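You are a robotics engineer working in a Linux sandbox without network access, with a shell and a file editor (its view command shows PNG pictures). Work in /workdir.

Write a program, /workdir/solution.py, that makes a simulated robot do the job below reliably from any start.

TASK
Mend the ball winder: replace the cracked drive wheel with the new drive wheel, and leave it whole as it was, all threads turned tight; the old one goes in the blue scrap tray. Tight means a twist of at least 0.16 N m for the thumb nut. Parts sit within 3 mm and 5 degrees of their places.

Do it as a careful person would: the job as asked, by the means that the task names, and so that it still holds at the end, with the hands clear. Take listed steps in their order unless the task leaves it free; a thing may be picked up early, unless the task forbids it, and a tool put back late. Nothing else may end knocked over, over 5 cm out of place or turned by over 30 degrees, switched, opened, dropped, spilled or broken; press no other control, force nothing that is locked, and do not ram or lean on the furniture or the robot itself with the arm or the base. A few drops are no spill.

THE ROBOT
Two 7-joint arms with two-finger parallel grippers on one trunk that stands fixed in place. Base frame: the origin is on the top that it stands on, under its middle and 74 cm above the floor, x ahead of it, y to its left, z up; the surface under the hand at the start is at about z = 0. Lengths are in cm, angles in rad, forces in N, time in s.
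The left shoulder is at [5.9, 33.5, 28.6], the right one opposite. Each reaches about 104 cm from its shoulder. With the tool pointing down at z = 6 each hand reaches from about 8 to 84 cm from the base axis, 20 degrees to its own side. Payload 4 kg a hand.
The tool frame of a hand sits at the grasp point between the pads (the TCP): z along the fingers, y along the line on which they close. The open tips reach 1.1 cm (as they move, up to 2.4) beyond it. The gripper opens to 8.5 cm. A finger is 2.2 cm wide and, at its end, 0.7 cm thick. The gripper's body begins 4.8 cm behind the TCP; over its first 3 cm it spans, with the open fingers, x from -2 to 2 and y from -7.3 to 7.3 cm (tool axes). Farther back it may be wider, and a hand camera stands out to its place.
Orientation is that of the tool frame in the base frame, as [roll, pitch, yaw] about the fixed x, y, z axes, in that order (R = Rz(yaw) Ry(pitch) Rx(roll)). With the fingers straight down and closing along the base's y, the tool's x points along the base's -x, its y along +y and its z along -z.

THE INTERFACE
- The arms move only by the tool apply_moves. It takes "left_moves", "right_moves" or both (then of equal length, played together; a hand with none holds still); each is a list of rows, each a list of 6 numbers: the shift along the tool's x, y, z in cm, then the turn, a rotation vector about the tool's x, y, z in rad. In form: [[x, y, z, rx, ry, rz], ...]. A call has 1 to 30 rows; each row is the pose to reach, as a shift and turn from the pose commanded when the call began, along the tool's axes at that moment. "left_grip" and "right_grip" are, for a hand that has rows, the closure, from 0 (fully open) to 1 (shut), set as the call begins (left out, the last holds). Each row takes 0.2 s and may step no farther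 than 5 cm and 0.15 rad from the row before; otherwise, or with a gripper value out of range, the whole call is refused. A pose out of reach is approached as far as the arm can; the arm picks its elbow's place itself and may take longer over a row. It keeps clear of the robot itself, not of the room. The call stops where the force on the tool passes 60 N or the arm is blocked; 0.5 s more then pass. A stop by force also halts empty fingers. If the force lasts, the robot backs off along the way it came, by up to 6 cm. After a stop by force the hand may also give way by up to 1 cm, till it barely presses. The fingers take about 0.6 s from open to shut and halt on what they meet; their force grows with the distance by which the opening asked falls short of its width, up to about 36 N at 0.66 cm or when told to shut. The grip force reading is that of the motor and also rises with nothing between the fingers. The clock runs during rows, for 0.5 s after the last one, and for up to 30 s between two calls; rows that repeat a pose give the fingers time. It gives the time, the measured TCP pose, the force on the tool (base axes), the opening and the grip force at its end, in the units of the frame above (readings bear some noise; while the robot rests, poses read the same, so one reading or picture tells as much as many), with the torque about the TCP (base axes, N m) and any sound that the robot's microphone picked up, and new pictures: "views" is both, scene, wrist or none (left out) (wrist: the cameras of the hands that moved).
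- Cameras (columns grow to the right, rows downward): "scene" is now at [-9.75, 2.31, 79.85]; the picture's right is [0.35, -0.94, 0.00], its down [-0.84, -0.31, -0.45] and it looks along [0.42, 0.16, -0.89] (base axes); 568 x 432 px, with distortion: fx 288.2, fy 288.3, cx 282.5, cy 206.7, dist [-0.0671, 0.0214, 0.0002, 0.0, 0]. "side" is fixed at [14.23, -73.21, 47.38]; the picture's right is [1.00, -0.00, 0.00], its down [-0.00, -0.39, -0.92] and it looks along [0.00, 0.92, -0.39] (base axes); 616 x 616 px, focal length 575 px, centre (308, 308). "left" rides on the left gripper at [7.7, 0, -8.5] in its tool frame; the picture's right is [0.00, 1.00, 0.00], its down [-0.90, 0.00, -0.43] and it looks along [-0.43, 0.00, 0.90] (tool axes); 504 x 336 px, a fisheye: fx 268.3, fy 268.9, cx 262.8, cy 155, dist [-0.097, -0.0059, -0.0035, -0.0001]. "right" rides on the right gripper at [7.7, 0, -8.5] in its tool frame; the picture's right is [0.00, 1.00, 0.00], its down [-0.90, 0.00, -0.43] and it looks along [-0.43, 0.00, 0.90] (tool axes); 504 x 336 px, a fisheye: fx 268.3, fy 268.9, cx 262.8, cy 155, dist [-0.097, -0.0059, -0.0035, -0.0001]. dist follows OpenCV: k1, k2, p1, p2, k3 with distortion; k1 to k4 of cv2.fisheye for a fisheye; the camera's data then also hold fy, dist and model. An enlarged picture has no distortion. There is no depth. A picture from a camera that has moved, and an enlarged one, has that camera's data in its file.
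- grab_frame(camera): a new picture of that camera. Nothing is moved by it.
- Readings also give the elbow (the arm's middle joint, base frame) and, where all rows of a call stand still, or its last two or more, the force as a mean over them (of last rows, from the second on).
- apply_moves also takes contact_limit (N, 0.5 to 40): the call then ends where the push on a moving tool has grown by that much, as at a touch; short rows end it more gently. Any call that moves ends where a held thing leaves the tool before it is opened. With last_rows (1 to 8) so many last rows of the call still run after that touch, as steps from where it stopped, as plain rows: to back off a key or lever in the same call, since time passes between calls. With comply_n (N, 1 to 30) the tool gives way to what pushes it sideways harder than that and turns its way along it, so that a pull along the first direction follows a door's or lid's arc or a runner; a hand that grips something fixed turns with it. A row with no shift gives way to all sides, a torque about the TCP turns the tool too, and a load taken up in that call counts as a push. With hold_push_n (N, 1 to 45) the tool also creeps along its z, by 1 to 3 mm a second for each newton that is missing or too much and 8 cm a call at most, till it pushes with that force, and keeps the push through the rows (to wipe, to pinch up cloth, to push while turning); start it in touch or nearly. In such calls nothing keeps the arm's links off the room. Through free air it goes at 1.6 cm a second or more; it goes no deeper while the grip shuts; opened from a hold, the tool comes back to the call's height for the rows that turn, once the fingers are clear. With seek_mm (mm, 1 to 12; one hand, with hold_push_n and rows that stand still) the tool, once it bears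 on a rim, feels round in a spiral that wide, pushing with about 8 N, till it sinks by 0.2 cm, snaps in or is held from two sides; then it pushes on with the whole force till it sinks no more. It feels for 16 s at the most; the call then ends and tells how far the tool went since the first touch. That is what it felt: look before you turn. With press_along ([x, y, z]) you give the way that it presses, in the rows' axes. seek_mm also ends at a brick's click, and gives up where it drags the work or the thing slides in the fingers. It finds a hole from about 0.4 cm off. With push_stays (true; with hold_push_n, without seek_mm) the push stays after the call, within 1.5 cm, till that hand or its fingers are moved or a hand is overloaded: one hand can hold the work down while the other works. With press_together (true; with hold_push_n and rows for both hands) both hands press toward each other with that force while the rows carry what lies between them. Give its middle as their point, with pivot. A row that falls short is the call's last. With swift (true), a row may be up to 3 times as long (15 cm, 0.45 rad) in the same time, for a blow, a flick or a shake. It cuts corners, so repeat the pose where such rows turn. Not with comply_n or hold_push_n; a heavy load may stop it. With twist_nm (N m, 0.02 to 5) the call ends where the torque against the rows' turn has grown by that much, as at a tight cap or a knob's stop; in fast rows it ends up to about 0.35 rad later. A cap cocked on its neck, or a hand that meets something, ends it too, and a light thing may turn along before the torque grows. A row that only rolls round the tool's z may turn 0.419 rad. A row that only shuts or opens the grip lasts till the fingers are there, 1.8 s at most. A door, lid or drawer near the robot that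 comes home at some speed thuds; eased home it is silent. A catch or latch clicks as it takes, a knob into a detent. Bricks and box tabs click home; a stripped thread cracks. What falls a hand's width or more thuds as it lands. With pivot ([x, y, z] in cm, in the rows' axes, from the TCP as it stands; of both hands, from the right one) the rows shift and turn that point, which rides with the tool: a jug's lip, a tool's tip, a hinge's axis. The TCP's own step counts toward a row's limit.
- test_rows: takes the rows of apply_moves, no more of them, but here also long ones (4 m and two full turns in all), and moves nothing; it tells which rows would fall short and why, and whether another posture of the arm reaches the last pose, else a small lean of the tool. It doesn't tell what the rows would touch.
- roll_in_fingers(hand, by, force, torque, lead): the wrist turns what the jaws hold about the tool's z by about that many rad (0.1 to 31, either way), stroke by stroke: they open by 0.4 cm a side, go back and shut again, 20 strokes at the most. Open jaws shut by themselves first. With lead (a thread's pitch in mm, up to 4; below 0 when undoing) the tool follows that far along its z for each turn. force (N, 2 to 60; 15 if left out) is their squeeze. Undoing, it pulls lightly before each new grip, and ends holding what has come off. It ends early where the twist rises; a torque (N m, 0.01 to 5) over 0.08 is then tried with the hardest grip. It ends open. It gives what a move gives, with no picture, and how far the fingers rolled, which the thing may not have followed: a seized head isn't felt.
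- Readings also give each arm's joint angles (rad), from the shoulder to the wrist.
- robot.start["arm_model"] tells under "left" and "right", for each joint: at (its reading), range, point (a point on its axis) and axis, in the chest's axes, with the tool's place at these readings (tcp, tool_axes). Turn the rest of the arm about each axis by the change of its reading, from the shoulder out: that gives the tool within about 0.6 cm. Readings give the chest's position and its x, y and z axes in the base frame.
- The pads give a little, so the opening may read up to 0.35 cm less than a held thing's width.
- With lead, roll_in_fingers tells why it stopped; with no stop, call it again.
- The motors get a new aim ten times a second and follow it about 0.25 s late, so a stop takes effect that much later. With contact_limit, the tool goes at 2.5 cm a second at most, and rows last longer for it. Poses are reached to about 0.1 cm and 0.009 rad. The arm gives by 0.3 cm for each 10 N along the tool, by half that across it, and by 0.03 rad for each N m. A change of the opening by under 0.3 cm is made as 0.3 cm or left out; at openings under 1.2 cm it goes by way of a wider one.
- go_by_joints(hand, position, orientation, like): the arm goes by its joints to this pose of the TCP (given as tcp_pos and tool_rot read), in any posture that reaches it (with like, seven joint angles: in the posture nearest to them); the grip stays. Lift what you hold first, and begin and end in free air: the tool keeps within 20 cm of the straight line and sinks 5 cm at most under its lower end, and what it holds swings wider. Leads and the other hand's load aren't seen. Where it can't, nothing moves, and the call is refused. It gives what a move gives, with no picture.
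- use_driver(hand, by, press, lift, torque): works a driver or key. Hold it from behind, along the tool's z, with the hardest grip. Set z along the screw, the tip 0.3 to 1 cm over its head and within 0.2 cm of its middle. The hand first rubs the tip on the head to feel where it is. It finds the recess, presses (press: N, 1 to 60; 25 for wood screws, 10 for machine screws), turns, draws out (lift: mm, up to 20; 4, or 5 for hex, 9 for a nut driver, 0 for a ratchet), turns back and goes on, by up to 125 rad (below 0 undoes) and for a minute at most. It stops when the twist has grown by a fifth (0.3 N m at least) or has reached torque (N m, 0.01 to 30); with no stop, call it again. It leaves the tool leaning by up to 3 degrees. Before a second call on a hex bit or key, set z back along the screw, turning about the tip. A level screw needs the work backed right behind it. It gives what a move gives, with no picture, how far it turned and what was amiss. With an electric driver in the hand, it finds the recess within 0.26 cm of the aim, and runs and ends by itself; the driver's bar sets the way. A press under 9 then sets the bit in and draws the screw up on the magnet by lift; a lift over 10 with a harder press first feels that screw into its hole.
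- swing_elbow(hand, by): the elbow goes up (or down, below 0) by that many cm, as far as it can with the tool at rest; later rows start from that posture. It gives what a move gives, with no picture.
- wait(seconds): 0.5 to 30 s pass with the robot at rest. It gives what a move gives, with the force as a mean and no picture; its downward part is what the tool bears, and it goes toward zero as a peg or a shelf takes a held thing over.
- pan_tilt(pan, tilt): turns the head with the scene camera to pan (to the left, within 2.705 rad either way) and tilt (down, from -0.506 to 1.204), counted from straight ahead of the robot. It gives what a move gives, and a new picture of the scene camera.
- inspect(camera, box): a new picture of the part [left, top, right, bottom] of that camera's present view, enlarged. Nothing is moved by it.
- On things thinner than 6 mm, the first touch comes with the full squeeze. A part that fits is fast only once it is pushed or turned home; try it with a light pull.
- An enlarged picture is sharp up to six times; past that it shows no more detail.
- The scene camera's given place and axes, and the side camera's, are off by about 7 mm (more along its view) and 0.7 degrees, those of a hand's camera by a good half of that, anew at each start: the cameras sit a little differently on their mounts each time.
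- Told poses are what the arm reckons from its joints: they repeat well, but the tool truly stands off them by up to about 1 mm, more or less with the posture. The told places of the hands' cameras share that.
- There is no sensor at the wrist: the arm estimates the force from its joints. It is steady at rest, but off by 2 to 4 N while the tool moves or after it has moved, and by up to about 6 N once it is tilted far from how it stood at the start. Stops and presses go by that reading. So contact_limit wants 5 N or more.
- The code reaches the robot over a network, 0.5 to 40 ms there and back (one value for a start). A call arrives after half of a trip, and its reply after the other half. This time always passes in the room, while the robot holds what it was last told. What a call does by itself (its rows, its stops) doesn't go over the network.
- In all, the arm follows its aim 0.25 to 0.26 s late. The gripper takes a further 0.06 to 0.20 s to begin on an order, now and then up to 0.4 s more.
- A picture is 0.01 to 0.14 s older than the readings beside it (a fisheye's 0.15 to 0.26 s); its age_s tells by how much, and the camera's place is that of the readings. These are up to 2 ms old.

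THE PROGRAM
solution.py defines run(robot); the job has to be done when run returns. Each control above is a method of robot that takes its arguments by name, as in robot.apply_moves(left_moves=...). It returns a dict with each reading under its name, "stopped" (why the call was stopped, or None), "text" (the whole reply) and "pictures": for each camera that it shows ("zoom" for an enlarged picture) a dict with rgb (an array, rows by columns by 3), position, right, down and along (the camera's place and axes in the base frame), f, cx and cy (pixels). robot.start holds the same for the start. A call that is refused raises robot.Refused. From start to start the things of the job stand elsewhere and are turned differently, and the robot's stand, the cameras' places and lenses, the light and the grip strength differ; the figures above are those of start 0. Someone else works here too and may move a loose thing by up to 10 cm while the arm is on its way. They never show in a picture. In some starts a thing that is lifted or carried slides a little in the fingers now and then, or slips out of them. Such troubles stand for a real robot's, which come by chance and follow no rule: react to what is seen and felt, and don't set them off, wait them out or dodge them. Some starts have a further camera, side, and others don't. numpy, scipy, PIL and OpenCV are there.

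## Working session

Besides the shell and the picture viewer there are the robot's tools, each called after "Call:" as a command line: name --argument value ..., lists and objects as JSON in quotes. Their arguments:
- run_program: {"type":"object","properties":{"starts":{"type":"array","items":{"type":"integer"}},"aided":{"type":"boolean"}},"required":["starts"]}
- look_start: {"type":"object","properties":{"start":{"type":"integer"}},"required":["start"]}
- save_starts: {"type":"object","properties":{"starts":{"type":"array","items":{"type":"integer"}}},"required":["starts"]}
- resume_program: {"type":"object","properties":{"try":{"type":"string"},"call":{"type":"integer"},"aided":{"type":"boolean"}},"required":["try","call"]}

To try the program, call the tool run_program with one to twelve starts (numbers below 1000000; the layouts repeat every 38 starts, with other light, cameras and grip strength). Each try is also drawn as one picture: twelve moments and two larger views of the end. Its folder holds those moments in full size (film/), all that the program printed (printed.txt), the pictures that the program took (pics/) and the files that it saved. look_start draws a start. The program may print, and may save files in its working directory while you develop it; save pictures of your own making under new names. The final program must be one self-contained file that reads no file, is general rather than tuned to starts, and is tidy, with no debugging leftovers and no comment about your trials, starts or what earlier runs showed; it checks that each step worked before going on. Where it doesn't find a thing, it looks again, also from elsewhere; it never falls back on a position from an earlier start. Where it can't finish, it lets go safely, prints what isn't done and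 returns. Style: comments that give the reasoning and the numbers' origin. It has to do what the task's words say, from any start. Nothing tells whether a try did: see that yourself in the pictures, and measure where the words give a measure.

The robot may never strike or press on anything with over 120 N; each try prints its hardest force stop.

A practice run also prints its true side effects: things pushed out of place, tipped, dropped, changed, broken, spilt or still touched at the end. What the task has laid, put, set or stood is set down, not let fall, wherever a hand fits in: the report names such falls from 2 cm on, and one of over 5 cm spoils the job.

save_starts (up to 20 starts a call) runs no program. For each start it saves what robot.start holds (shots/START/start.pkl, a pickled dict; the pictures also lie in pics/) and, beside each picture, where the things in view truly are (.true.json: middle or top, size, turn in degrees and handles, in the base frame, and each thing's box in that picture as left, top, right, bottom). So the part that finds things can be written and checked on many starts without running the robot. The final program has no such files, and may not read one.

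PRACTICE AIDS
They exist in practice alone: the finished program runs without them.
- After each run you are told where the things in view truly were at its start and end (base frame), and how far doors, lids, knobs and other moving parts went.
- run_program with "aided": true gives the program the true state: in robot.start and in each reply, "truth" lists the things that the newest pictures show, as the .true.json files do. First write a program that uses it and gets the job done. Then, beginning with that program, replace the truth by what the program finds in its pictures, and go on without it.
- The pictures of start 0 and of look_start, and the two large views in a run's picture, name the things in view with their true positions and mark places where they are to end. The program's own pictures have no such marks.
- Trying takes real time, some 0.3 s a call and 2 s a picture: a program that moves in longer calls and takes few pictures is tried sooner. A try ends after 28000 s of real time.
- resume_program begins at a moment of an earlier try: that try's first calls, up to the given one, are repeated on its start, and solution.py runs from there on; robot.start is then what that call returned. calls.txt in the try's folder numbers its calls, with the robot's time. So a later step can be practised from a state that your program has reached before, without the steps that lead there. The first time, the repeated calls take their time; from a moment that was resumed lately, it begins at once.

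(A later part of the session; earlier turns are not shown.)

```bash
cd /workdir; cat src/b_things.py src/c_room.py src/e_scene.py
```

```text
# -------------------------------------------------------------------------------------------------
# The things of the job. Sizes are in cm, measured in close-ups. A part's frame lies at the foot
# of its bore; the winder's lies on the table under the axle, with x away from the spindle.
# -------------------------------------------------------------------------------------------------

class Part(Shape):
    def __init__(self, name, seat, width, hold, period, core, **looks):
        super().__init__(name, **looks)
        self.seat = seat      # the height of its foot on the assembled winder
        self.width = width    # between the pads
        self.hold = hold      # the fingertips' height over its foot: just clear of what lies under it
        self.period = period  # the turn after which it looks the same; 0 if it is round
        self.core = core      # marks inside it, which show their colour from any side
        self.radius = max(np.linalg.norm(outline, axis=1).max() for outline, _, _ in self.prisms)

    def lowest(self, pose):
        return moved(pose, np.vstack(self.corners))[:, 2].min()


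AXLE_TOP = 8.19
OVER_AXLE = 10.4  # for the foot of a carried part: clear of the axle and of the crank's handle at 9.0
PLATE = box(-17.07, 5.46, -5.18, 5.18, 3.0)
SPINDLE = [(circle(1.5, -6.22), 0, 4.03), (circle(3.2, -11.3), 0, 7.0), (circle(2.9, -12.0), 0, 13.8)]  # with its idler
WINDER = Shape(
    "ball winder",
    rims=[rim(PLATE, 1.55, 160), ring(1.52, 4.03, 40, x=-6.22), ring(1.29, 2.8, 40), ring(0.3, AXLE_TOP, 16)],
    prisms=[(PLATE, 0.3, 1.55), (circle(1.29), 0, 2.8), (circle(0.4), 0, AXLE_TOP), *SPINDLE],
    marks=[("red", rim(box(-16.2, -4.5, -4.2, 4.2), 1.5, 60)), ("solid", rim(box(-16, 4.4, -4.2, 4.2, 2), 1.5, 80)),
           ("mat", rim(box(-18.5, 7, -6.7, 6.7, 4), 0, 90))])
UPRIGHTS = Shape(prisms=[*SPINDLE, (box(-18.5, -14, -5.5, 0), 0, 9.5)])  # what a hand at the axle may hit; last: yarn guide

TRAY_FLOOR = 0.4
TRAY = Shape(
    "scrap tray",
    rims=[rim(square(6.63, 1.3), 2.0, 120)], tint="blue",  # its lip is rounded
    prisms=[(square(6.7), 0, TRAY_FLOOR), (box(6.4, 6.7, -6, 6), 0, 2.0), (box(-6.7, -6.4, -6, 6), 0, 2.0),
            (box(-6, 6, 6.4, 6.7), 0, 2.0), (box(-6, 6, -6.7, -6.4), 0, 2.0)],
    marks=[("blue", rim(square(5.6), 1.5, 60)), ("blue", rim(square(3.5), 0.4, 40)), ("mat", rim(square(8.2), 0, 80))])

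HUB = Shape(rims=[rim(square(0.9), 2.8, 48), rim(square(0.9), 1.4, 48)], prisms=[(square(0.9), 1.4, 2.8)])


def wheel(name, marks):
    return Part(name, seat=2.8, width=1.8, hold=1.55, period=np.pi / 2, marks=marks, core=marks[:-1],
                rims=[ring(4.02, 1.4, 90), ring(4.5, 0.2, 60), ring(0.47, 2.8, 24)],
                prisms=[(circle(4.44, corners=40), 0, 1.4), *HUB.prisms])


OLD_WHEEL = wheel("cracked wheel", [("yellow", ring(3.3, 1.4, 40)), ("yellow", ring(2.3, 1.4, 30)),
                                    ("mat or tray", ring(6.0, 0, 50))])
NEW_WHEEL = wheel("new wheel", [("white", ring(3.3, 1.4, 40)), ("white", ring(2.0, 1.4, 30)),
                                ("dark", ring(4.3, 1.2, 50)), ("mat", ring(6.0, 0, 50))])

CRANK_ARM = np.vstack([circle(1.19, 5.8)[np.arange(-5, 6)], [[1.95, 1.6]],
                       box(-1.6, 1.95, -1.6, 1.6, 0.4)[7:21], [[1.95, -1.6]]])
CRANK = Part("crank", seat=4.2, width=3.2, hold=0.2, period=2 * np.pi,
             rims=[rim(CRANK_ARM, 1.4, 90), rim(CRANK_ARM, 0, 60), rim(square(0.97), 1.4, 32), ring(0.88, 4.5, 30, x=5.79)],
             prisms=[(CRANK_ARM, 0, 1.4), (circle(0.98, 5.79), 1.4, 4.2), (circle(0.6, 5.79), 4.2, 4.8)],
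             marks=[("dark", rim(box(-1.3, 4.5, -1.2, 1.2), 1.4, 40)), ("solid", rim(box(-1.3, 6.3, -0.9, 0.9), 1.4, 40)),
                    ("yellow", ring(0.5, 4.6, 12, x=5.79)), ("mat", rim(box(-3, 8.4, -3, 3, 2), 0, 60))],
             core=[("dark", rim(box(-1.2, 5, -0.9, 0.9), 0.7, 36)), ("solid", rim(box(-1.2, 6.2, -0.9, 0.9), 0.7, 36)),
                   ("yellow", line((5.79, 0, 2.2), (5.79, 0, 4.6), 15))])
HANDLE = Shape(prisms=CRANK.prisms[1:])
COLLAR = Part("collar", seat=5.6, width=2.6, hold=0.15, period=0,
              rims=[ring(1.3, 0.9, 48), ring(1.3, 0, 36), ring(0.444, 0.9, 24)], prisms=[(circle(1.3), 0, 0.9)],
              marks=[("grey", ring(1.05, 0.9, 24)), ("solid", ring(0.75, 0.9, 24)), ("mat", ring(2.3, 0, 36))],
              core=[("grey", ring(0.9, 0.5, 36))])
NUT = Part("thumb nut", seat=6.5, width=2.9, hold=0.2, period=0,
           rims=[ring(1.41, 1.4, 48), ring(1.47, 0.5, 36), ring(0.416, 1.4, 24), ring(0.78, 0, 20), ring(0.416, 0, 24)],
           prisms=[(circle(1.4), 0.5, 1.4), (circle(0.78), 0, 0.5)],
           marks=[("yellow", ring(1.25, 1.1, 24)), ("solid", ring(0.8, 1.4, 24)), ("mat", ring(2.6, 0, 36))],
           core=[("yellow", ring(1.0, 0.95, 36))])
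PITCH = 0.125       # of the axle's thread
THREAD_START = 7.3  # the height of the nut's foot where the thread takes it; above, it slides

# The robot's own fixed parts: the foot, bar and pole of the head's mast, and the arms' pedestals
TRUNK = Shape(prisms=[(circle(4.7), 0, 9.0), (box(-11, 7, -2.7, 2.7), 0, 11.5), (box(-10, 0.8, -2, 2), 0, 80.0),
                      (circle(5.0, 6, 33), 0, 35.0), (circle(5.0, 6, -33), 0, 35.0)])


# -------------------------------------------------------------------------------------------------
# The room: how high things may stand at each place, and how near a hand comes to them
# -------------------------------------------------------------------------------------------------

class Room:
    """Without depth, free space is known only from rays that end on the mat: nothing stands in
    their way. Places that no such ray has crossed count as high as the leaflet, the tallest thing."""
    CELL = 0.5
    CORNER = np.array([-25.0, -95.0])
    SIZE = (200, 380)
    TALLEST = 27.0

    def __init__(self):
        self.cells = np.moveaxis(np.indices(self.SIZE), 0, -1) * self.CELL + self.CORNER
        self.height = np.full(self.SIZE, self.TALLEST, np.float32)
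        self.explain(TRUNK, np.eye(4))

    def carve(self, picture):
        mat = cv2.medianBlur((picture.colours["mat"] > 0.5).astype(np.uint8), 5)  # drops the printed grid
        coarse = self.cells[::2, ::2]
        for z in np.arange(0, self.TALLEST, 2.0):
            pixels = picture.project(np.dstack([coarse, np.full(coarse.shape[:2], z)]))
            free = (picture.shows(pixels) & (picture.sample(mat, pixels) > 0)).repeat(2, 0).repeat(2, 1)
            self.height[free] = np.minimum(self.height[free], z)

    def footprint(self, corners):
        cells = np.round((corners[:, :2] - self.CORNER)[:, ::-1] / self.CELL * 8).astype(np.int32)
        return cv2.fillConvexPoly(np.zeros(self.SIZE, np.uint8), cv2.convexHull(cells), 1, shift=3)

    def explain(self, shape, pose):
        """Takes a recognised thing off the carved map, with 3 cm for the head camera's error:
        from now on its own model stands for it."""
        for corners in shape.corners:
            self.height[cv2.dilate(self.footprint(moved(pose, corners)), np.ones((13, 13), np.uint8)) > 0] = 0

    def mat_ends(self, outward):
        """How far the mat reaches to one side, at the distance at which a hand waits."""
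        free = (self.height == 0) & (np.abs(self.cells[..., 0] - 25) < 12)
        return np.percentile(outward * self.cells[free][:, 1], 99) if free.any() else 0.0

    def tops(self, things):
        """How high these things stand on each cell."""
        height = np.zeros(self.SIZE, np.float32)
        for shape, pose in things:
            for corners in shape.corners:
                corners = moved(pose, corners)
                height = np.maximum(height, self.footprint(corners) * np.float32(corners[:, 2].max()))
        return height

    def under(self, tops, points):
        cell = np.clip((points[..., :2] - self.CORNER) / self.CELL + 0.5, 0, np.array(self.SIZE) - 1).astype(int)
        return tops[cell[..., 0], cell[..., 1]]

    def rest_on(self, tops, part, turn, places):
        """A part's poses in one turn at each of these places, lying on whatever is there. What bears
        less than a fifth of it, such as the axle, is no support."""
        body = moved(turn, np.vstack([points[::3, :3] for _, points in part.core]))
        ground = np.percentile(self.under(tops, places[:, None] + body[:, :2]), 80, axis=1)
        poses = np.tile(turn, (len(places), 1, 1))
        poses[:, :3, 3] = np.c_[places, ground - part.lowest(turn)]
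        return poses

    def settle(self, tops, part, pose):
        """On level ground a part lies flat on one of its faces. Gives that pose, or None where this
        one is far from it or the ground is uneven."""
        ground = self.under(tops, moved(pose, np.vstack(part.corners)))
        extra = wrap(tilt_of(pose), np.pi / 2)
        if np.ptp(ground) > 0.1 or abs(extra) * part.radius > 0.6:
            return None
        axis = np.cross(pose[:3, 2], (0, 0, 1))
        middle = pose_of(moved(pose, (0, 0, 0.7)))
        pose = middle @ pose_of(turn=extra * axis / (np.linalg.norm(axis) + 1e-9)) @ inverse(middle) @ pose
        return raised(pose, ground[0] - part.lowest(pose))

    def space(self, things, floor=0.0):
        """The free space between the carved map, grown by 1 cm for its error, the robot's trunk and
        these things; what is no higher than `floor` is left out."""
        height = np.maximum(cv2.dilate(self.height, np.ones((5, 5), np.uint8)), self.tops([(TRUNK, np.eye(4)), *things]))
        return Space(np.where(height > floor, height, 0))


class Space:
    """For each half centimetre of height, the level distance to the nearest thing that is higher."""

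    def __init__(self, height):
        layers = [cv2.distanceTransform((height <= z).astype(np.uint8), cv2.DIST_L2, 5)
                  for z in np.arange(0, 40, Room.CELL)]
        self.distance = np.minimum(np.array(layers), 1000) * Room.CELL - Room.CELL / 2

    def clearance(self, poses, balls):
        """For each pose, the least level gap beside these balls (x, y, z, radius), which ride with
        it. What stays 1 cm under a ball is passed over."""
        middle = np.einsum("pij,bj->pbi", poses[:, :3, :3], balls[:, :3]) + poses[:, None, :3, 3]
        cell = np.dstack([middle[..., 2] - balls[:, 3] - 1.0, middle[..., :2] - Room.CORNER + Room.CELL / 2])
        cell = np.clip(cell / Room.CELL, 0, np.array(self.distance.shape) - 1).astype(int)
        return (self.distance[tuple(np.moveaxis(cell, -1, 0))] - balls[:, 3]).min(axis=1)


# -------------------------------------------------------------------------------------------------
# The bench: where everything is, as last seen
# -------------------------------------------------------------------------------------------------

def turns_of(pose, period):
    """All the poses in which a part looks as it does in this one; 24 of them if it is round."""
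    return np.array([pose @ upright(yaw=turn) for turn in np.arange(0, 2 * np.pi - 0.01, period or np.pi / 12)])


def resting_turns(part):
    """The ways in which a part comes to rest: upright; the crank on a flank, which tapers by 0.1 rad;
    a small part on its rim or its head; a wheel leaning on something."""
    if part is CRANK:
        lies = [pose_of(turn=(side * np.pi / 2, 0, 0)) @ upright(yaw=-0.1 * side) for side in (0, 1, -1)]
        return [turn @ lie for lie in lies for turn in turns_of(np.eye(4), np.pi / 16)]
    tilts = [np.pi / 2] if part in (NUT, COLLAR) else [0.5, 1.0]
    turns = [turn @ pose_of(turn=(tilt, 0, 0)) for tilt in tilts for turn in turns_of(np.eye(4), np.pi / 6)]
    return [np.eye(4), *turns] + [pose_of(turn=(np.pi, 0, 0))] * (part is NUT)


class Bench:
    def __init__(self):
        self.room = Room()
        self.places = {}  # the poses of the winder, the tray and each part that lies loose
        self.stack = {}   # the pose on the winder of each part that sits on the axle

    def place_of(self, shape):
        return self.places[WINDER] @ self.stack[shape] if shape in self.stack else self.places[shape]

    def remove(self, part):
        self.places.pop(part, None)
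        self.stack.pop(part, None)

    def things(self, but=()):
        shapes = [*self.places, *(self.stack if WINDER in self.places else ())]
        return [(shape, self.place_of(shape)) for shape in shapes if shape not in but]

    def space(self, but=(), floor=0.0):
        """The free space without some things. What stands up from the winder stays, as does the
        crank's handle unless the crank is the first of them."""
        things = self.things(but)
        if WINDER in self.places:
            things.append((UPRIGHTS, self.places[WINDER]))
            if CRANK in self.stack and CRANK not in but[:1]:
                things.append((HANDLE, self.place_of(CRANK)))
        return self.room.space(things, floor)

    def over_axle(self, pose):
        return apart(pose, self.places[WINDER]) < 1.2

    def space_at(self, part, pose):
        """The space in which a part is taken or let go at a pose: what it rests on is no obstacle."""
        return self.space([part, *([WINDER, *self.stack] if self.over_axle(pose) else [])], part.lowest(pose) + 0.3)

    def group(self, shape):
        return [(shape, np.eye(4)), *(self.stack.items() if shape is WINDER else ())]

    def candidates(self, picture, shape, near, radius, count):
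        marks = list(shape.marks)
        if shape is WINDER and OLD_WHEEL in self.stack:  # tells the winder's ends apart
            marks.append(("yellow", ring(3.3, OLD_WHEEL.seat + 1.4, 40)))
        if shape is WINDER and radius < 20:
            yaws = yaw_of(near) + np.arange(-0.5, 0.51, 0.1)
        else:
            yaws = yaw_of(near) + np.arange(0, {WINDER: 2 * np.pi, CRANK: 2 * np.pi, TRAY: np.pi / 2}.get(shape, 0.1), 0.13)
        return picture.spot(marks, near, radius, yaws, count)

    def match(self, picture, shape, near, radius, height_spread=0.03):
        """The best fit of an upright shape within `radius` of `near`, and its share."""
        others = self.things(but=[shape, *(self.stack if shape is WINDER else ())])
        starts = [near] + [pose for score, pose in self.candidates(picture, shape, near, radius, 2) if score > 0.35]
        fits = [fit([(picture, self.group(shape))], start, [1, 1, height_spread, 0, 0, 0.15], 1.6 if shape.tint else 0.8, others)
                for start in starts]
        pose, share = max(fits, key=lambda result: result[1] + picture.colour_score(shape.marks, result[0]))
        ray = pose[:3, 3] - picture.pose[:3, 3]  # an error in size shows as one in depth, so go back along the view
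        return upright(*pose[:3, 3] + ray * (near[2, 3] - pose[2, 3]) / ray[2], yaw_of(pose)), share

    def hub_turned(self, picture, pose):
        """A wheel's pose with its square hub turned as the picture shows it. The hub has the
        wheel's own colour, so its edges are faint and several turns are tried."""
        fits = [fit([(picture, [(HUB, np.eye(4))])], pose @ upright(yaw=turn), [0.02, 0.02, 0, 0, 0, 0.1], 0.12,
                    [(WINDER, self.places[WINDER])]) for turn in np.arange(-4, 5) * np.pi / 18]
        return max(fits, key=lambda result: result[1])[0]

    def look(self, camera, shape, near=None, radius=3.0):
        """Takes a close-up of the place where a thing should be, and notes where it really is.
        Gives the picture, or None if the thing isn't in it."""
        near = self.places[shape] if near is None else near
        by_hand = isinstance(camera, Hand)
        middle, size = {WINDER: ((-2, 0, 3), 9) if by_hand else ((-6, 0, 2), 12),
                        TRAY: ((0, 0, 1), 8), CRANK: ((2.5, 0, 1.5), 4.5)}.get(shape) or ((0, 0, 1), shape.radius)
        picture = camera.close_up(moved(near, middle), size + radius)
        if picture is None:
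            return None
        # A hand's camera is calibrated; the head's may be a centimetre or two off along its view.
        height_spread = 0.03 if by_hand else 1.5
        # Two sides of a square fit wherever one of its corners does, so three are asked of the tray.
        enough = 0.75 if by_hand and shape is TRAY else CLEAR_FIT
        pose, share = self.match(picture, shape, near, radius, height_spread)
        if share < enough + 0.13:  # it may have caught on the wrong edges; from there the right ones are nearer
            pose, share = max((pose, share), self.match(picture, shape, pose, 2.0, height_spread), key=lambda result: result[1])
        if share < enough:
            return None
        if by_hand and shape in (OLD_WHEEL, NEW_WHEEL):
            pose = self.hub_turned(picture, pose)
        self.places[shape] = pose
        return picture

    def seated(self, picture, part):
        """The pose in which a close-up of the winder shows a part on the axle, or None."""
        winder = self.places[WINDER]
        local = self.stack.get(part, upright(z=part.seat))
        if part is CRANK:  # it turns freely
            starts = [local @ upright(yaw=turn) for turn in np.arange(24) * np.pi / 12]
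        elif part is NUT:  # it may be anywhere along its thread
            starts = [upright(z=NUT.seat), upright(z=THREAD_START)]
        else:
            starts = [local]
        spread = [0.05, 0.05, 0.3 if part is NUT else 0.03, 0, 0, 0.2 if part is CRANK else 0]
        others = self.things(but=[part])
        best, best_share = None, CLEAR_FIT
        for start in starts:
            pose, share = fit([(picture, [(part, np.eye(4))])], winder @ start, spread, 0.8 if part is CRANK else 0.3, others)
            if share > best_share and apart(pose, winder) < 0.3:
                best, best_share = upright(z=pose[2, 3] if part is NUT else part.seat, yaw=yaw_of(pose) - yaw_of(winder)), share
                if part is CRANK:
                    break
        return best

    def note_turns(self, picture):
        """Notes how the wheel and the crank, which turn together on the axle, stand in a close-up
        of the winder, and how high the nut is."""
        for part in (CRANK, NUT):
            seen = self.seated(picture, part) if part in self.stack else None
            if seen is not None:
                self.stack[part] = seen
        for part in (OLD_WHEEL, NEW_WHEEL):
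            if part in self.stack and CRANK in self.stack:
                self.stack[part] = upright(z=part.seat, yaw=yaw_of(self.stack[CRANK]))
            elif part in self.stack:
                turned = yaw_of(inverse(self.place_of(part)) @ self.hub_turned(picture, self.place_of(part)))
                if abs(wrap(turned, part.period)) > 0.12:  # the faint hub shows its turn only to about 0.06 rad
                    self.stack[part] = self.stack[part] @ upright(yaw=turned)

    def fallen(self, pictures, part, near, radius):
        """The likely poses of a part that may lie in any way within `radius` of `near`, from pictures
        taken from two sides: best first, each as (merit, share of its edges, pose)."""
        others = self.things(but=[part])
        tops, step = self.room.tops(others), 0.1 + part.radius / 15
        places = np.mgrid[-radius:radius:step, -radius:radius:step].reshape(2, -1).T
        places = places[np.linalg.norm(places, axis=1) < radius] + near[:2, 3]
        places = places[self.room.under(self.room.height, places) < 6]  # not in the wool, the leaflet or off the mat
        if len(pictures) < 2 or not len(places):
            return []
        poses = np.vstack([self.room.rest_on(tops, part, turn, places) for turn in resting_turns(part)])
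        on_mat = self.room.under(tops, poses[:, :3, 3]) < 1  # swept apart, or patches of other things crowd it out
        found = []
        for start in [*sweep(pictures, part, poses[on_mat], 12), *sweep(pictures, part, poses[~on_mat], 12), near]:
            flat, on_edge = self.room.settle(tops, part, start), 0.8 < tilt_of(start) < 2.3
            spread = [0.3, 0.3, 0.3, 0.1, 0.1, 0.1] if flat is None else [0.3, 0.3, 0.05, 0.04 * on_edge, 0.04 * on_edge, 0.1]
            start = start if flat is None else flat
            level = pose_of(start[:3, 3])
            seen, share = fit([(picture, [(part, inverse(level) @ start)]) for picture in pictures], level, spread, 0.2, others)
            pose = seen @ inverse(level) @ start
            body = moved(pose, np.vstack([points[:, :3] for _, points in part.core]))
            merit = share + np.mean([picture.likeness(part, pose[None]) for picture in pictures])
            merit -= np.mean(self.room.under(tops, body) > body[:, 2] - 0.3) + max(-0.15 - part.lowest(pose), 0)  # inside a thing
            merit -= 0.25 * (on_edge and flat is None)  # seldom on uneven ground
            found.append((merit, share, pose))
        found.sort(key=lambda result: -result[0])
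        return found

    def parking(self, part, hands):
        """Poses on free places of the mat that each of these hands reaches upright: near the axle,
        and with a low way from there that passes nothing tall within the hand's 9 cm."""
        cells, axle, distance = self.room.cells, self.places[WINDER][:2, 3], self.space().distance
        spare = distance[0] - (6 if part.period else 5)  # room for the part and open fingers
        tall = distance[int(OVER_AXLE / Room.CELL)]
        passing = np.min([self.room.under(tall, axle + share * (cells - axle)) for share in np.arange(1, 9) / 8], axis=0)
        cost = np.linalg.norm(cells - axle, axis=2) - 2 * np.minimum(spare, 3) + 1.5 * np.maximum(9 - passing, 0)
        cost[spare < 0] = np.inf
        for hand in hands:
            out = np.linalg.norm(cells - hand.shoulder[:2], axis=2)
            cost[(out < 28) | (out > 66)] = np.inf
        poses = []
        while len(poses) < 6 and np.isfinite(cost.min()):
            cell = cells[np.unravel_index(cost.argmin(), cost.shape)]
            poses.append(turns_of(upright(*cell), 0))
            cost[np.linalg.norm(cells - cell, axis=2) < 5] = np.inf
        return np.reshape(poses, (-1, 4, 4))
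```

```bash
cd /workdir; cat dbg.py; cat /tmp/t5.py; cat off.py; cat replay.py; ls runs | tail -30
```

```text
# ======== development only: record / replay ========
import pickle, time, os, json, traceback, sys
def _strip(r):
    r=dict(r); r['pictures']={k:dict(v,rgb=cv2.imencode('.png',np.ascontiguousarray(v['rgb']),[cv2.IMWRITE_PNG_COMPRESSION,1])[1]) for k,v in (r.get('pictures') or {}).items()}
    return r
class EndOfLog(BaseException): pass
class Tape:
    def __init__(s,robot,folder=None,upto=0):
        s.robot=robot; s.log=[]; s.n=0; s.upto=upto; s.folder=folder; s.t0=time.time(); s.real={}
        s.Refused=robot.Refused if robot else type('Refused',(Exception,),{})
        if folder:
            s.old=pickle.load(open(folder+'/tape.pkl','rb')); s.start=s.dress(0)
        else: s.start=robot.start
        s.log.append(s.old[0] if folder else ('start',{},_strip(s.start),None))
        s.truth={}; s.note(s.start)
    def note(s,r):
        for t in r.get('truth') or []: s.truth[t['name']]=t
    def dress(s,i):
        r=dict(s.old[i][2]); r['pictures']={k:dict(v,rgb=cv2.imdecode(v['rgb'],1)) for k,v in r['pictures'].items()}
        return r
    def __getattr__(s,name):
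        def call(**k):
            s.n+=1
            if s.n<=s.upto:
                if s.n>=len(s.old): raise EndOfLog('end')
                if s.old[s.n][0]!=name: raise EndOfLog(f'call {s.n}: {name} instead of {s.old[s.n][0]}')
                r=s.dress(s.n); s.log.append(s.old[s.n]); s.note(r); return r
            if s.robot is None: raise EndOfLog('end')
            if s.n>2500 or time.time()-s.t0>5000: raise EndOfLog('budget')
            t=time.time()
            try: r=getattr(s.robot,name)(**k)
            except s.Refused as e: s.n-=1; say('REFUSED',name,e); raise
            e=s.real.setdefault(name,[0,0.]); e[0]+=1; e[1]+=time.time()-t
            s.log.append((name,k,_strip(r),None)); s.note(r)
            if r.get('stopped'): say(f'   {name} stopped: {r["stopped"][:150]}')
            if name=='test_rows' and 'short' in r['text']: say('  ',r['text'][:300])
            return r
        return call
TAPE=None
def P(p): return '(%.2f %.2f %.2f | %.1f tilt %.1f)'%(*p[:3,3],np.degrees(wrap(yaw_of(p))),np.degrees(tilt_of(p))) if p is not None else 'None'
def say(*a):
    if TAPE.robot is None: print(f'[{TAPE.n}]',*a)
    else:
        with open('log.txt','a') as f: print(f'[{TAPE.n}]',*a,file=f)
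def D(a,b):
    d=inverse(a)@b; return '(%.2f %.2f %.2f | %.1f %.1f %.1f)'%(*d[:3,3],*np.degrees(turn_of(d)))
def trace(cls,name,show):
    if not hasattr(cls,name): return
    f=getattr(cls,name)
    def g(self,*a,**k):
        r=f(self,*a,**k); t=show(self,r,*a,**k)
        if t: say(name,t)
        return r
    setattr(cls,name,g)
TRUE={'ball winder':'ball winder base','scrap tray':'blue scrap tray','new wheel':'drive wheel','cracked wheel':'cracked drive wheel'}
def true_of(shape):
    t=TAPE.truth.get(TRUE.get(shape.name,shape.name))
    if not t: return ''
    c=np.array(t.get('centre',t.get('top')),float); y=np.radians(t['yaw']); o={'ball winder':5.8,'crank':-2.65}.get(shape.name,0)
    return ' true (%.2f %.2f %.1f | %.0f %s)'%(c[0]+o*np.cos(y),c[1]+o*np.sin(y),c[2],t['yaw'],t.get('tilt',''))
trace(Bench,'match',lambda s,r,pic,shape,near,*a,**k: f'{shape.name} {P(r[0])} share {r[1]:.2f} col {pic.colour_score(shape.marks,r[0]):.2f} moved {apart(r[0],near):.2f}'+true_of(shape))
trace(Bench,'hub_turned',lambda s,r,*a: P(r))
trace(Hand,'calibrate',lambda s,r: f'{s.name} {r} {s.mount[:3,3].round(3)} {turn_of(s.mount).round(4)}')
trace(Hand,'note_hold',lambda s,r: f'{s.load.name} {D(s.hold,s.first_seen)}')
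trace(Hand,'fit_load',lambda s,r,pic,hold,*a: f'{s.load.name} {D(hold,r[0])} {r[1]:.2f}')
trace(Bench,'seated',lambda s,r,pic,part: f'{part.name} {P(r)}'+true_of(part))
trace(Bench,'fallen',lambda s,r,pics,part,near,rad: f'{part.name} r{rad:.0f} '+' '.join(f'{m:.2f}/{h:.2f} {P(p)}' for m,h,p in r[:2])+true_of(part))
trace(Job,'choose',lambda s,r,part,place,g: f'{part.name} '+('NONE' if r is None else f'{r[0].name} lean {np.pi-tilt_of(place@r[1].pose):.2f} {np.pi-tilt_of(r[2]@r[1].pose):.2f} to {P(r[2])}'))
trace(Job,'grasp',lambda s,r,hand,*a: f'gap {hand.gap}')
trace(Job,'lower',lambda s,r,hand,*a: f'{P(hand.held)} {hand.read("force")}')
trace(Job,'slide_on',lambda s,r,hand,*a: f'{P(hand.held)} {hand.read("force")}')
trace(Job,'stroke',lambda s,r,hand,*a: f'{r} {hand.gap} {hand.read("force")} {hand.read("ft_torque")} {hand.read("tcp_pos")}')
trace(Job,'twist_borne',lambda s,r,*a: f'{r:.2f}')
_att=Job.attempt
def _attempt(s,step,thing): say('=====',step.__name__,thing.name); return _att(s,step,thing)
Job.attempt=_attempt
_ti=Trouble.__init__
Trouble.__init__=lambda s,m: (say('TROUBLE:',m),_ti(s,m))[1]
Impasse.__init__=lambda s,m: (say('IMPASSE:',m),_ti(s,m))[1]
_mend=Job.mend
def _m(s):
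    try: _mend(s)
    except Exception: say(traceback.format_exc()); raise
Job.mend=_m
_run=run
def run(robot):
    global TAPE
    TAPE=Tape(robot,*RESUME)
    try: (MAIN or _run)(TAPE)
    except EndOfLog as e: print('ended:',e)
    except Exception as e: say(traceback.format_exc()); print('EXC',repr(e))
    finally:
        if robot is not None: pickle.dump(TAPE.log,open('tape.pkl','wb')); pickle.dump(LOOKS,open('looks.pkl','wb'))
        print('calls',TAPE.n,'sim',[r[2]['time'] for r in TAPE.log if 'time' in r[2]][-1],'real',round(time.time()-TAPE.t0))
RESUME=(); MAIN=None
_match=Bench.match
def _rec(self,picture,shape,near,*a):
    r=_match(self,picture,shape,near,*a)
    if TAPE.robot is not None:
        t=TAPE.truth.get(TRUE.get(shape.name,shape.name))
        LOOKS.append(dict(n=TAPE.n,shape=shape.name,near=near,args=a,eye=picture.pose,result=r,truth=dict(TAPE.truth),
            blinds=[(s.prisms,p) for s,p in picture.blinds],places={k.name:v for k,v in self.places.items()},stack={k.name:v for k,v in self.stack.items()}))
    return r
Bench.match=_rec; LOOKS=[]
FALLS=[]
_fallen=Bench.fallen
def _recf(self,pics,part,near,radius):
    r=_fallen(self,pics,part,near,radius)
    if TAPE.robot is not None:
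        FALLS.append(dict(part=part.name,near=near,radius=radius,truth=TAPE.truth.get(TRUE.get(part.name,part.name)),result=r[:3],
            pics=[(_strip(dict(pictures={'a':p.data}))['pictures']['a'],p.pose,[(s.prisms,q) for s,q in p.blinds]) for p in pics],
            places={k.name:v for k,v in self.places.items()},stack={k.name:v for k,v in self.stack.items()},n=TAPE.n))
        pickle.dump(FALLS,open('drops.pkl','wb'))
    return r
Bench.fallen=_recf
exec(open('/workdir/t_fall.py').read().split("if __name__")[0])
class R: start=None
D={d['id']:d for d in drops('021')}
for k in sys.argv[1:]:
    d=D[k]; b=bench_of(d); part=BY[d['part']]; pics=pics_of(d)
    m,s,place=b.fallen(pics,part,d['near'],d['radius'])[0]
    T=tape('021_start'+k.split('.')[0]); r=dict(T[0][2]); r['pictures']={k:dict(v,rgb=cv2.imdecode(v['rgb'],1)) for k,v in r['pictures'].items()}; R.start=r
    j=Job(R); j.bench=b; b.room.height[:]=0; b.room.height[b.room.cells[...,0]<-10]=27
    b.places[part]=place; parking=np.vstack([b.parking(part,[h]) for h in j.hands]); b.remove(part)
    w=part in (OLD_WHEEL,NEW_WHEEL)
    grips=list(upright_grips(part,parking)) if tilt_of(place)<(1.3 if w else 0.8) else []
    grips+=[] if w else stray_grips(part,place,parking)
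    W=j.ranked(part,place,grips); space=b.space(but=[part])
    print(k,round(m,2),round(s,2),P(place),len(W))
    for hand,grip,goal in W[:4]:
        start,end=place@grip.pose,goal@grip.pose
        reach=hand.route(hand.pose,raised(start,HOVER),hand.winding(),space,hand.balls(grip.opening),4)
        carry=hand.route(start,raised(end,3),hand.twist(start),space,hand.balls(grip.width,part,inverse(grip.pose)),4)
        print('   ',hand.name,round(float(grip.cost),1),'tool tilt %.2f'%(np.pi-tilt_of(start)),'side lean %.2f'%np.arcsin(start[2,1]),P(goal),reach is not None and reach[:,2,3].max().round(),carry is not None and carry[:,2,3].max().round())
# offline helpers
import glob
exec(''.join(open(f).read() for f in sorted(glob.glob('src/[a-z]_*.py'))))
import pickle,json,sys
from mont import mont
def tape(run): return pickle.load(open(f'runs/{run}/tape.pkl','rb'))
def data(run,T,i,k=None):
    r=T[i][2]; d=r['pictures'][k or list(r['pictures'])[0]]; return dict(d,rgb=cv2.imdecode(d['rgb'],1))
def reading(T,i):
    while 'left_tcp_pos' not in T[i][2]: i-=1
    return T[i][2]
def tool(T,i,h):
    r=reading(T,i); return pose_of(r[h+'_tcp_pos'],Rotation.from_euler('xyz',r[h+'_tool_rot']).as_rotvec())
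def draw(pic,things,k=1.0,others=()):
    im=cv2.resize(pic.data['rgb'][:,:,::-1].copy(),None,fx=k,fy=k,interpolation=cv2.INTER_CUBIC)
    for s,p in things:
        Pn=moved(p,s.edges[:,:3]); v=pic.sees(Pn,[*things,*others])
        for u in (pic.project(Pn[v])+0.5)*k-0.5: cv2.circle(im,(int(u[0]*16),int(u[1]*16)),18,(255,0,255),-1,cv2.LINE_AA,4)
    return im
# replay.py RUN : runs the present code offline on a tape, as far as the calls agree
import sys,glob
src=''.join(open(f).read() for f in sorted(glob.glob('/workdir/src/[a-z]_*.py')))+open('/workdir/dbg.py').read()
open('/tmp/replayed.py','w').write(src)
exec(compile(src,'/tmp/replayed.py','exec'))
RESUME=('/workdir/runs/'+sys.argv[1],int(sys.argv[2]) if len(sys.argv)>2 else 99999)
if len(sys.argv)>3: exec(open(sys.argv[3]).read())
run(None)
021_start87
021_start90
021_start91
021_start92
021_start94
021_start95
022_start114
022_start115
022_start117
022_start119
022_start120
022_start122
022_start124
022_start126
022_start128
022_start130
022_start132
022_start133
023_start152
023_start153
023_start154
023_start155
023_start156
023_start157
023_start158
023_start159
023_start160
023_start161
023_start166
023_start171
```

```bash
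cd /workdir; ls runs/023_start156; tail -30 runs/023_start156/log.txt | cut -c1-220; echo; tail -60 runs/023_start171/log.txt | cut -c1-220
```

```text
calls.txt
drops.pkl
film
film.png
log.txt
looks.pkl
pics
printed.txt
solution.py
tape.pkl
[202] choose new wheel left lean 0.11 0.11 to (22.29 -3.84 2.80 | -141.5 tilt 0.0)
[206] match new wheel (19.44 -27.03 -0.00 | -13.8 tilt 0.0) share 0.17 col 0.09 moved 0.38 true (16.70 -35.30 1.4 | -101 0)
[206] match new wheel (19.41 -26.99 -0.00 | -13.6 tilt 0.0) share 0.17 col 0.09 moved 0.05 true (16.70 -35.30 1.4 | -101 0)
[214] fallen new wheel r16 2.10/0.43 (16.77 -35.40 -0.02 | 11.8 tilt 0.0) 2.07/0.40 (16.78 -35.38 -0.01 | -150.2 tilt 0.0) true (16.70 -35.30 1.4 | -101 0)
[222] fallen new wheel r3 2.56/0.93 (16.74 -35.32 0.02 | -10.2 tilt 0.0) 2.56/0.93 (16.74 -35.33 0.02 | -37.7 tilt 0.0) true (16.70 -35.30 1.4 | -101 0)
[222] choose new wheel NONE
[222] choose new wheel NONE
[222] choose new wheel NONE
[222] IMPASSE: the new wheel lies where I can't grip it
[222] Traceback (most recent call last):
  File "solution.py", line 1785, in _m
    try: _mend(s)
         ~~~~~^^^
  File "solution.py", line 1677, in mend
    self.attempt(*self.steps[0])
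    ~~~~~~~~~~~~^^^^^^^^^^^^^^^^
  File "solution.py", line 1778, in _attempt
    def _attempt(s,step,thing): say('=====',step.__name__,thing.name); return _att(s,step,thing)
                                                                              ~~~~^^^^^^^^^^^^^^
  File "solution.py", line 1670, in attempt
    return step(thing)
  File "solution.py", line 1618, in put_on
    hand = self.fetch(part, goals, WINDER)
  File "solution.py", line 1399, in fetch
    self.shift(part, self.bench.place_of(part))
    ~~~~~~~~~~^^^^^^^^^^^^^^^^^^^^^^^^^^^^^^^^^
  File "solution.py", line 1554, in shift
    raise Impasse(f"the {part.name} lies where I can't grip it")
<run_path>.Impasse: the new wheel lies where I can't grip it


[411] grasp gap 3.2
[412] fit_load crank (0.04 -0.00 -0.00 | -0.0 -0.0 0.0) 0.86
[412] fit_load crank (0.02 -0.00 -0.03 | -0.1 -0.5 -0.0) 0.85
[412] note_hold crank (0.02 -0.00 -0.03 | -0.1 -0.5 -0.0)
[417] fit_load crank (-0.01 -0.00 -0.01 | -0.1 0.0 -0.0) 0.91
[417] fit_load crank (-0.01 -0.00 -0.01 | -0.1 0.0 -0.0) 0.89
[421] lower (35.99 -4.95 -0.03 | -120.2 tilt 0.3) [0.3, 1.1, 1.1]
[425] match crank (36.00 -4.93 0.00 | -120.2 tilt 0.0) share 0.88 col 0.87 moved 0.02 true (36.03 -4.91 2.4 | -120 0)
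[425] choose crank NONE
[426] choose crank left lean 0.00 0.00 to (31.00 -20.00 0.00 | 0.0 tilt 0.0)
[430] match crank (35.99 -4.95 0.00 | -120.2 tilt 0.0) share 0.86 col 0.88 moved 0.02 true (36.03 -4.91 2.4 | -120 0)
[438] grasp gap 3.2
[439] fit_load crank (0.02 -0.00 -0.00 | 0.0 -0.0 -0.4) 0.86
[439] fit_load crank (0.01 0.00 -0.02 | -0.1 -0.3 -0.1) 0.85
[439] note_hold crank (0.01 0.00 -0.02 | -0.1 -0.3 -0.1)
[444] fit_load crank (0.00 0.00 -0.00 | -0.0 -0.0 0.0) 0.91
[444] fit_load crank (0.00 0.00 -0.00 | -0.0 -0.0 0.0) 0.91
[448] lower (30.98 -20.03 -0.00 | -135.0 tilt 0.3) [0.1, 1.4, 1.6]
[452] match crank (30.95 -20.02 0.00 | -134.8 tilt 0.0) share 0.88 col 0.83 moved 0.03 true (30.97 -19.93 2.4 | -135 0)
[452] choose crank NONE
[453] choose crank left lean 0.00 0.00 to (36.50 -10.50 0.00 | -135.0 tilt 0.0)
[457] match crank (30.95 -20.00 0.00 | -134.8 tilt 0.0) share 0.85 col 0.84 moved 0.01 true (30.97 -19.93 2.4 | -135 0)
[464] grasp gap 3.2
[465] fit_load crank (0.13 0.00 -0.00 | -0.0 -0.0 0.5) 0.86
[465] fit_load crank (0.01 -0.00 -0.04 | -0.1 -0.4 0.0) 0.88
[465] note_hold crank (0.01 -0.00 -0.04 | -0.1 -0.4 0.0)
[470] fit_load crank (0.00 -0.00 -0.01 | -0.1 -0.0 -0.1) 0.88
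[470] fit_load crank (0.00 -0.00 -0.01 | -0.1 -0.0 -0.1) 0.88
[474] lower (36.56 -10.51 -0.01 | -119.8 tilt 0.2) [-0.1, 1.7, 4.2]
[478] match crank (36.55 -10.49 0.00 | -119.9 tilt 0.0) share 0.85 col 0.88 moved 0.02 true (36.53 -10.41 2.4 | -120 0)
[478] choose crank NONE
[479] choose crank left lean 0.00 0.00 to (35.50 0.00 0.00 | -135.0 tilt 0.0)
[483] match crank (36.55 -10.50 0.00 | -119.8 tilt 0.0) share 0.84 col 0.88 moved 0.01 true (36.53 -10.41 2.4 | -120 0)
[491] grasp gap 3.2
[492] fit_load crank (0.03 0.01 -0.00 | -0.0 -0.0 0.5) 0.86
[492] fit_load crank (0.00 -0.00 -0.03 | -0.0 -0.3 0.1) 0.87
[492] note_hold crank (0.00 -0.00 -0.03 | -0.0 -0.3 0.1)
[497] fit_load crank (-0.00 -0.00 -0.00 | 0.0 -0.0 0.0) 0.88
[497] fit_load crank (-0.00 -0.00 -0.00 | 0.0 0.0 0.0) 0.88
[501] lower (35.55 -0.08 0.01 | -135.4 tilt 0.1) [-0.6, -0.4, 1.9]
[505] match crank (35.54 -0.06 0.00 | -135.3 tilt 0.0) share 0.88 col 0.86 moved 0.02 true (35.57 -0.03 2.4 | -135 0)
[505] IMPASSE: I can't reach the crank
[505] Traceback (most recent call last):
  File "solution.py", line 1785, in _m
    try: _mend(s)
         ~~~~~^^^
  File "solution.py", line 1677, in mend
    self.attempt(*self.steps[0])
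    ~~~~~~~~~~~~^^^^^^^^^^^^^^^^
  File "solution.py", line 1778, in _attempt
    def _attempt(s,step,thing): say('=====',step.__name__,thing.name); return _att(s,step,thing)
                                                                              ~~~~^^^^^^^^^^^^^^
  File "solution.py", line 1670, in attempt
    return step(thing)
  File "solution.py", line 1618, in put_on
    hand = self.fetch(part, goals, WINDER)
  File "solution.py", line 1407, in fetch
    raise Impasse(f"I can't reach the {part.name}")
<run_path>.Impasse: I can't reach the crank
```

```bash
cd /workdir; ls runs/023_start156/film runs/023_start171/film; ls runs/023_start156/pics | tail -8
```

```text
runs/023_start156/film:
00_0s.png
01_19s.png
02_26s.png
03_45s.png
04_70s.png
05_91s.png
06_117s.png
07_145s.png
08_182s.png
09_218s.png
10_271s.png
11_310s.png

runs/023_start171/film:
00_0s.png
01_22s.png
02_44s.png
03_70s.png
04_98s.png
05_144s.png
06_183s.png
07_258s.png
08_320s.png
09_395s.png
10_546s.png
11_583s.png
241_zoom.json
241_zoom.png
246_zoom.json
246_zoom.png
250_zoom.json
250_zoom.png
254_zoom.json
254_zoom.png
```

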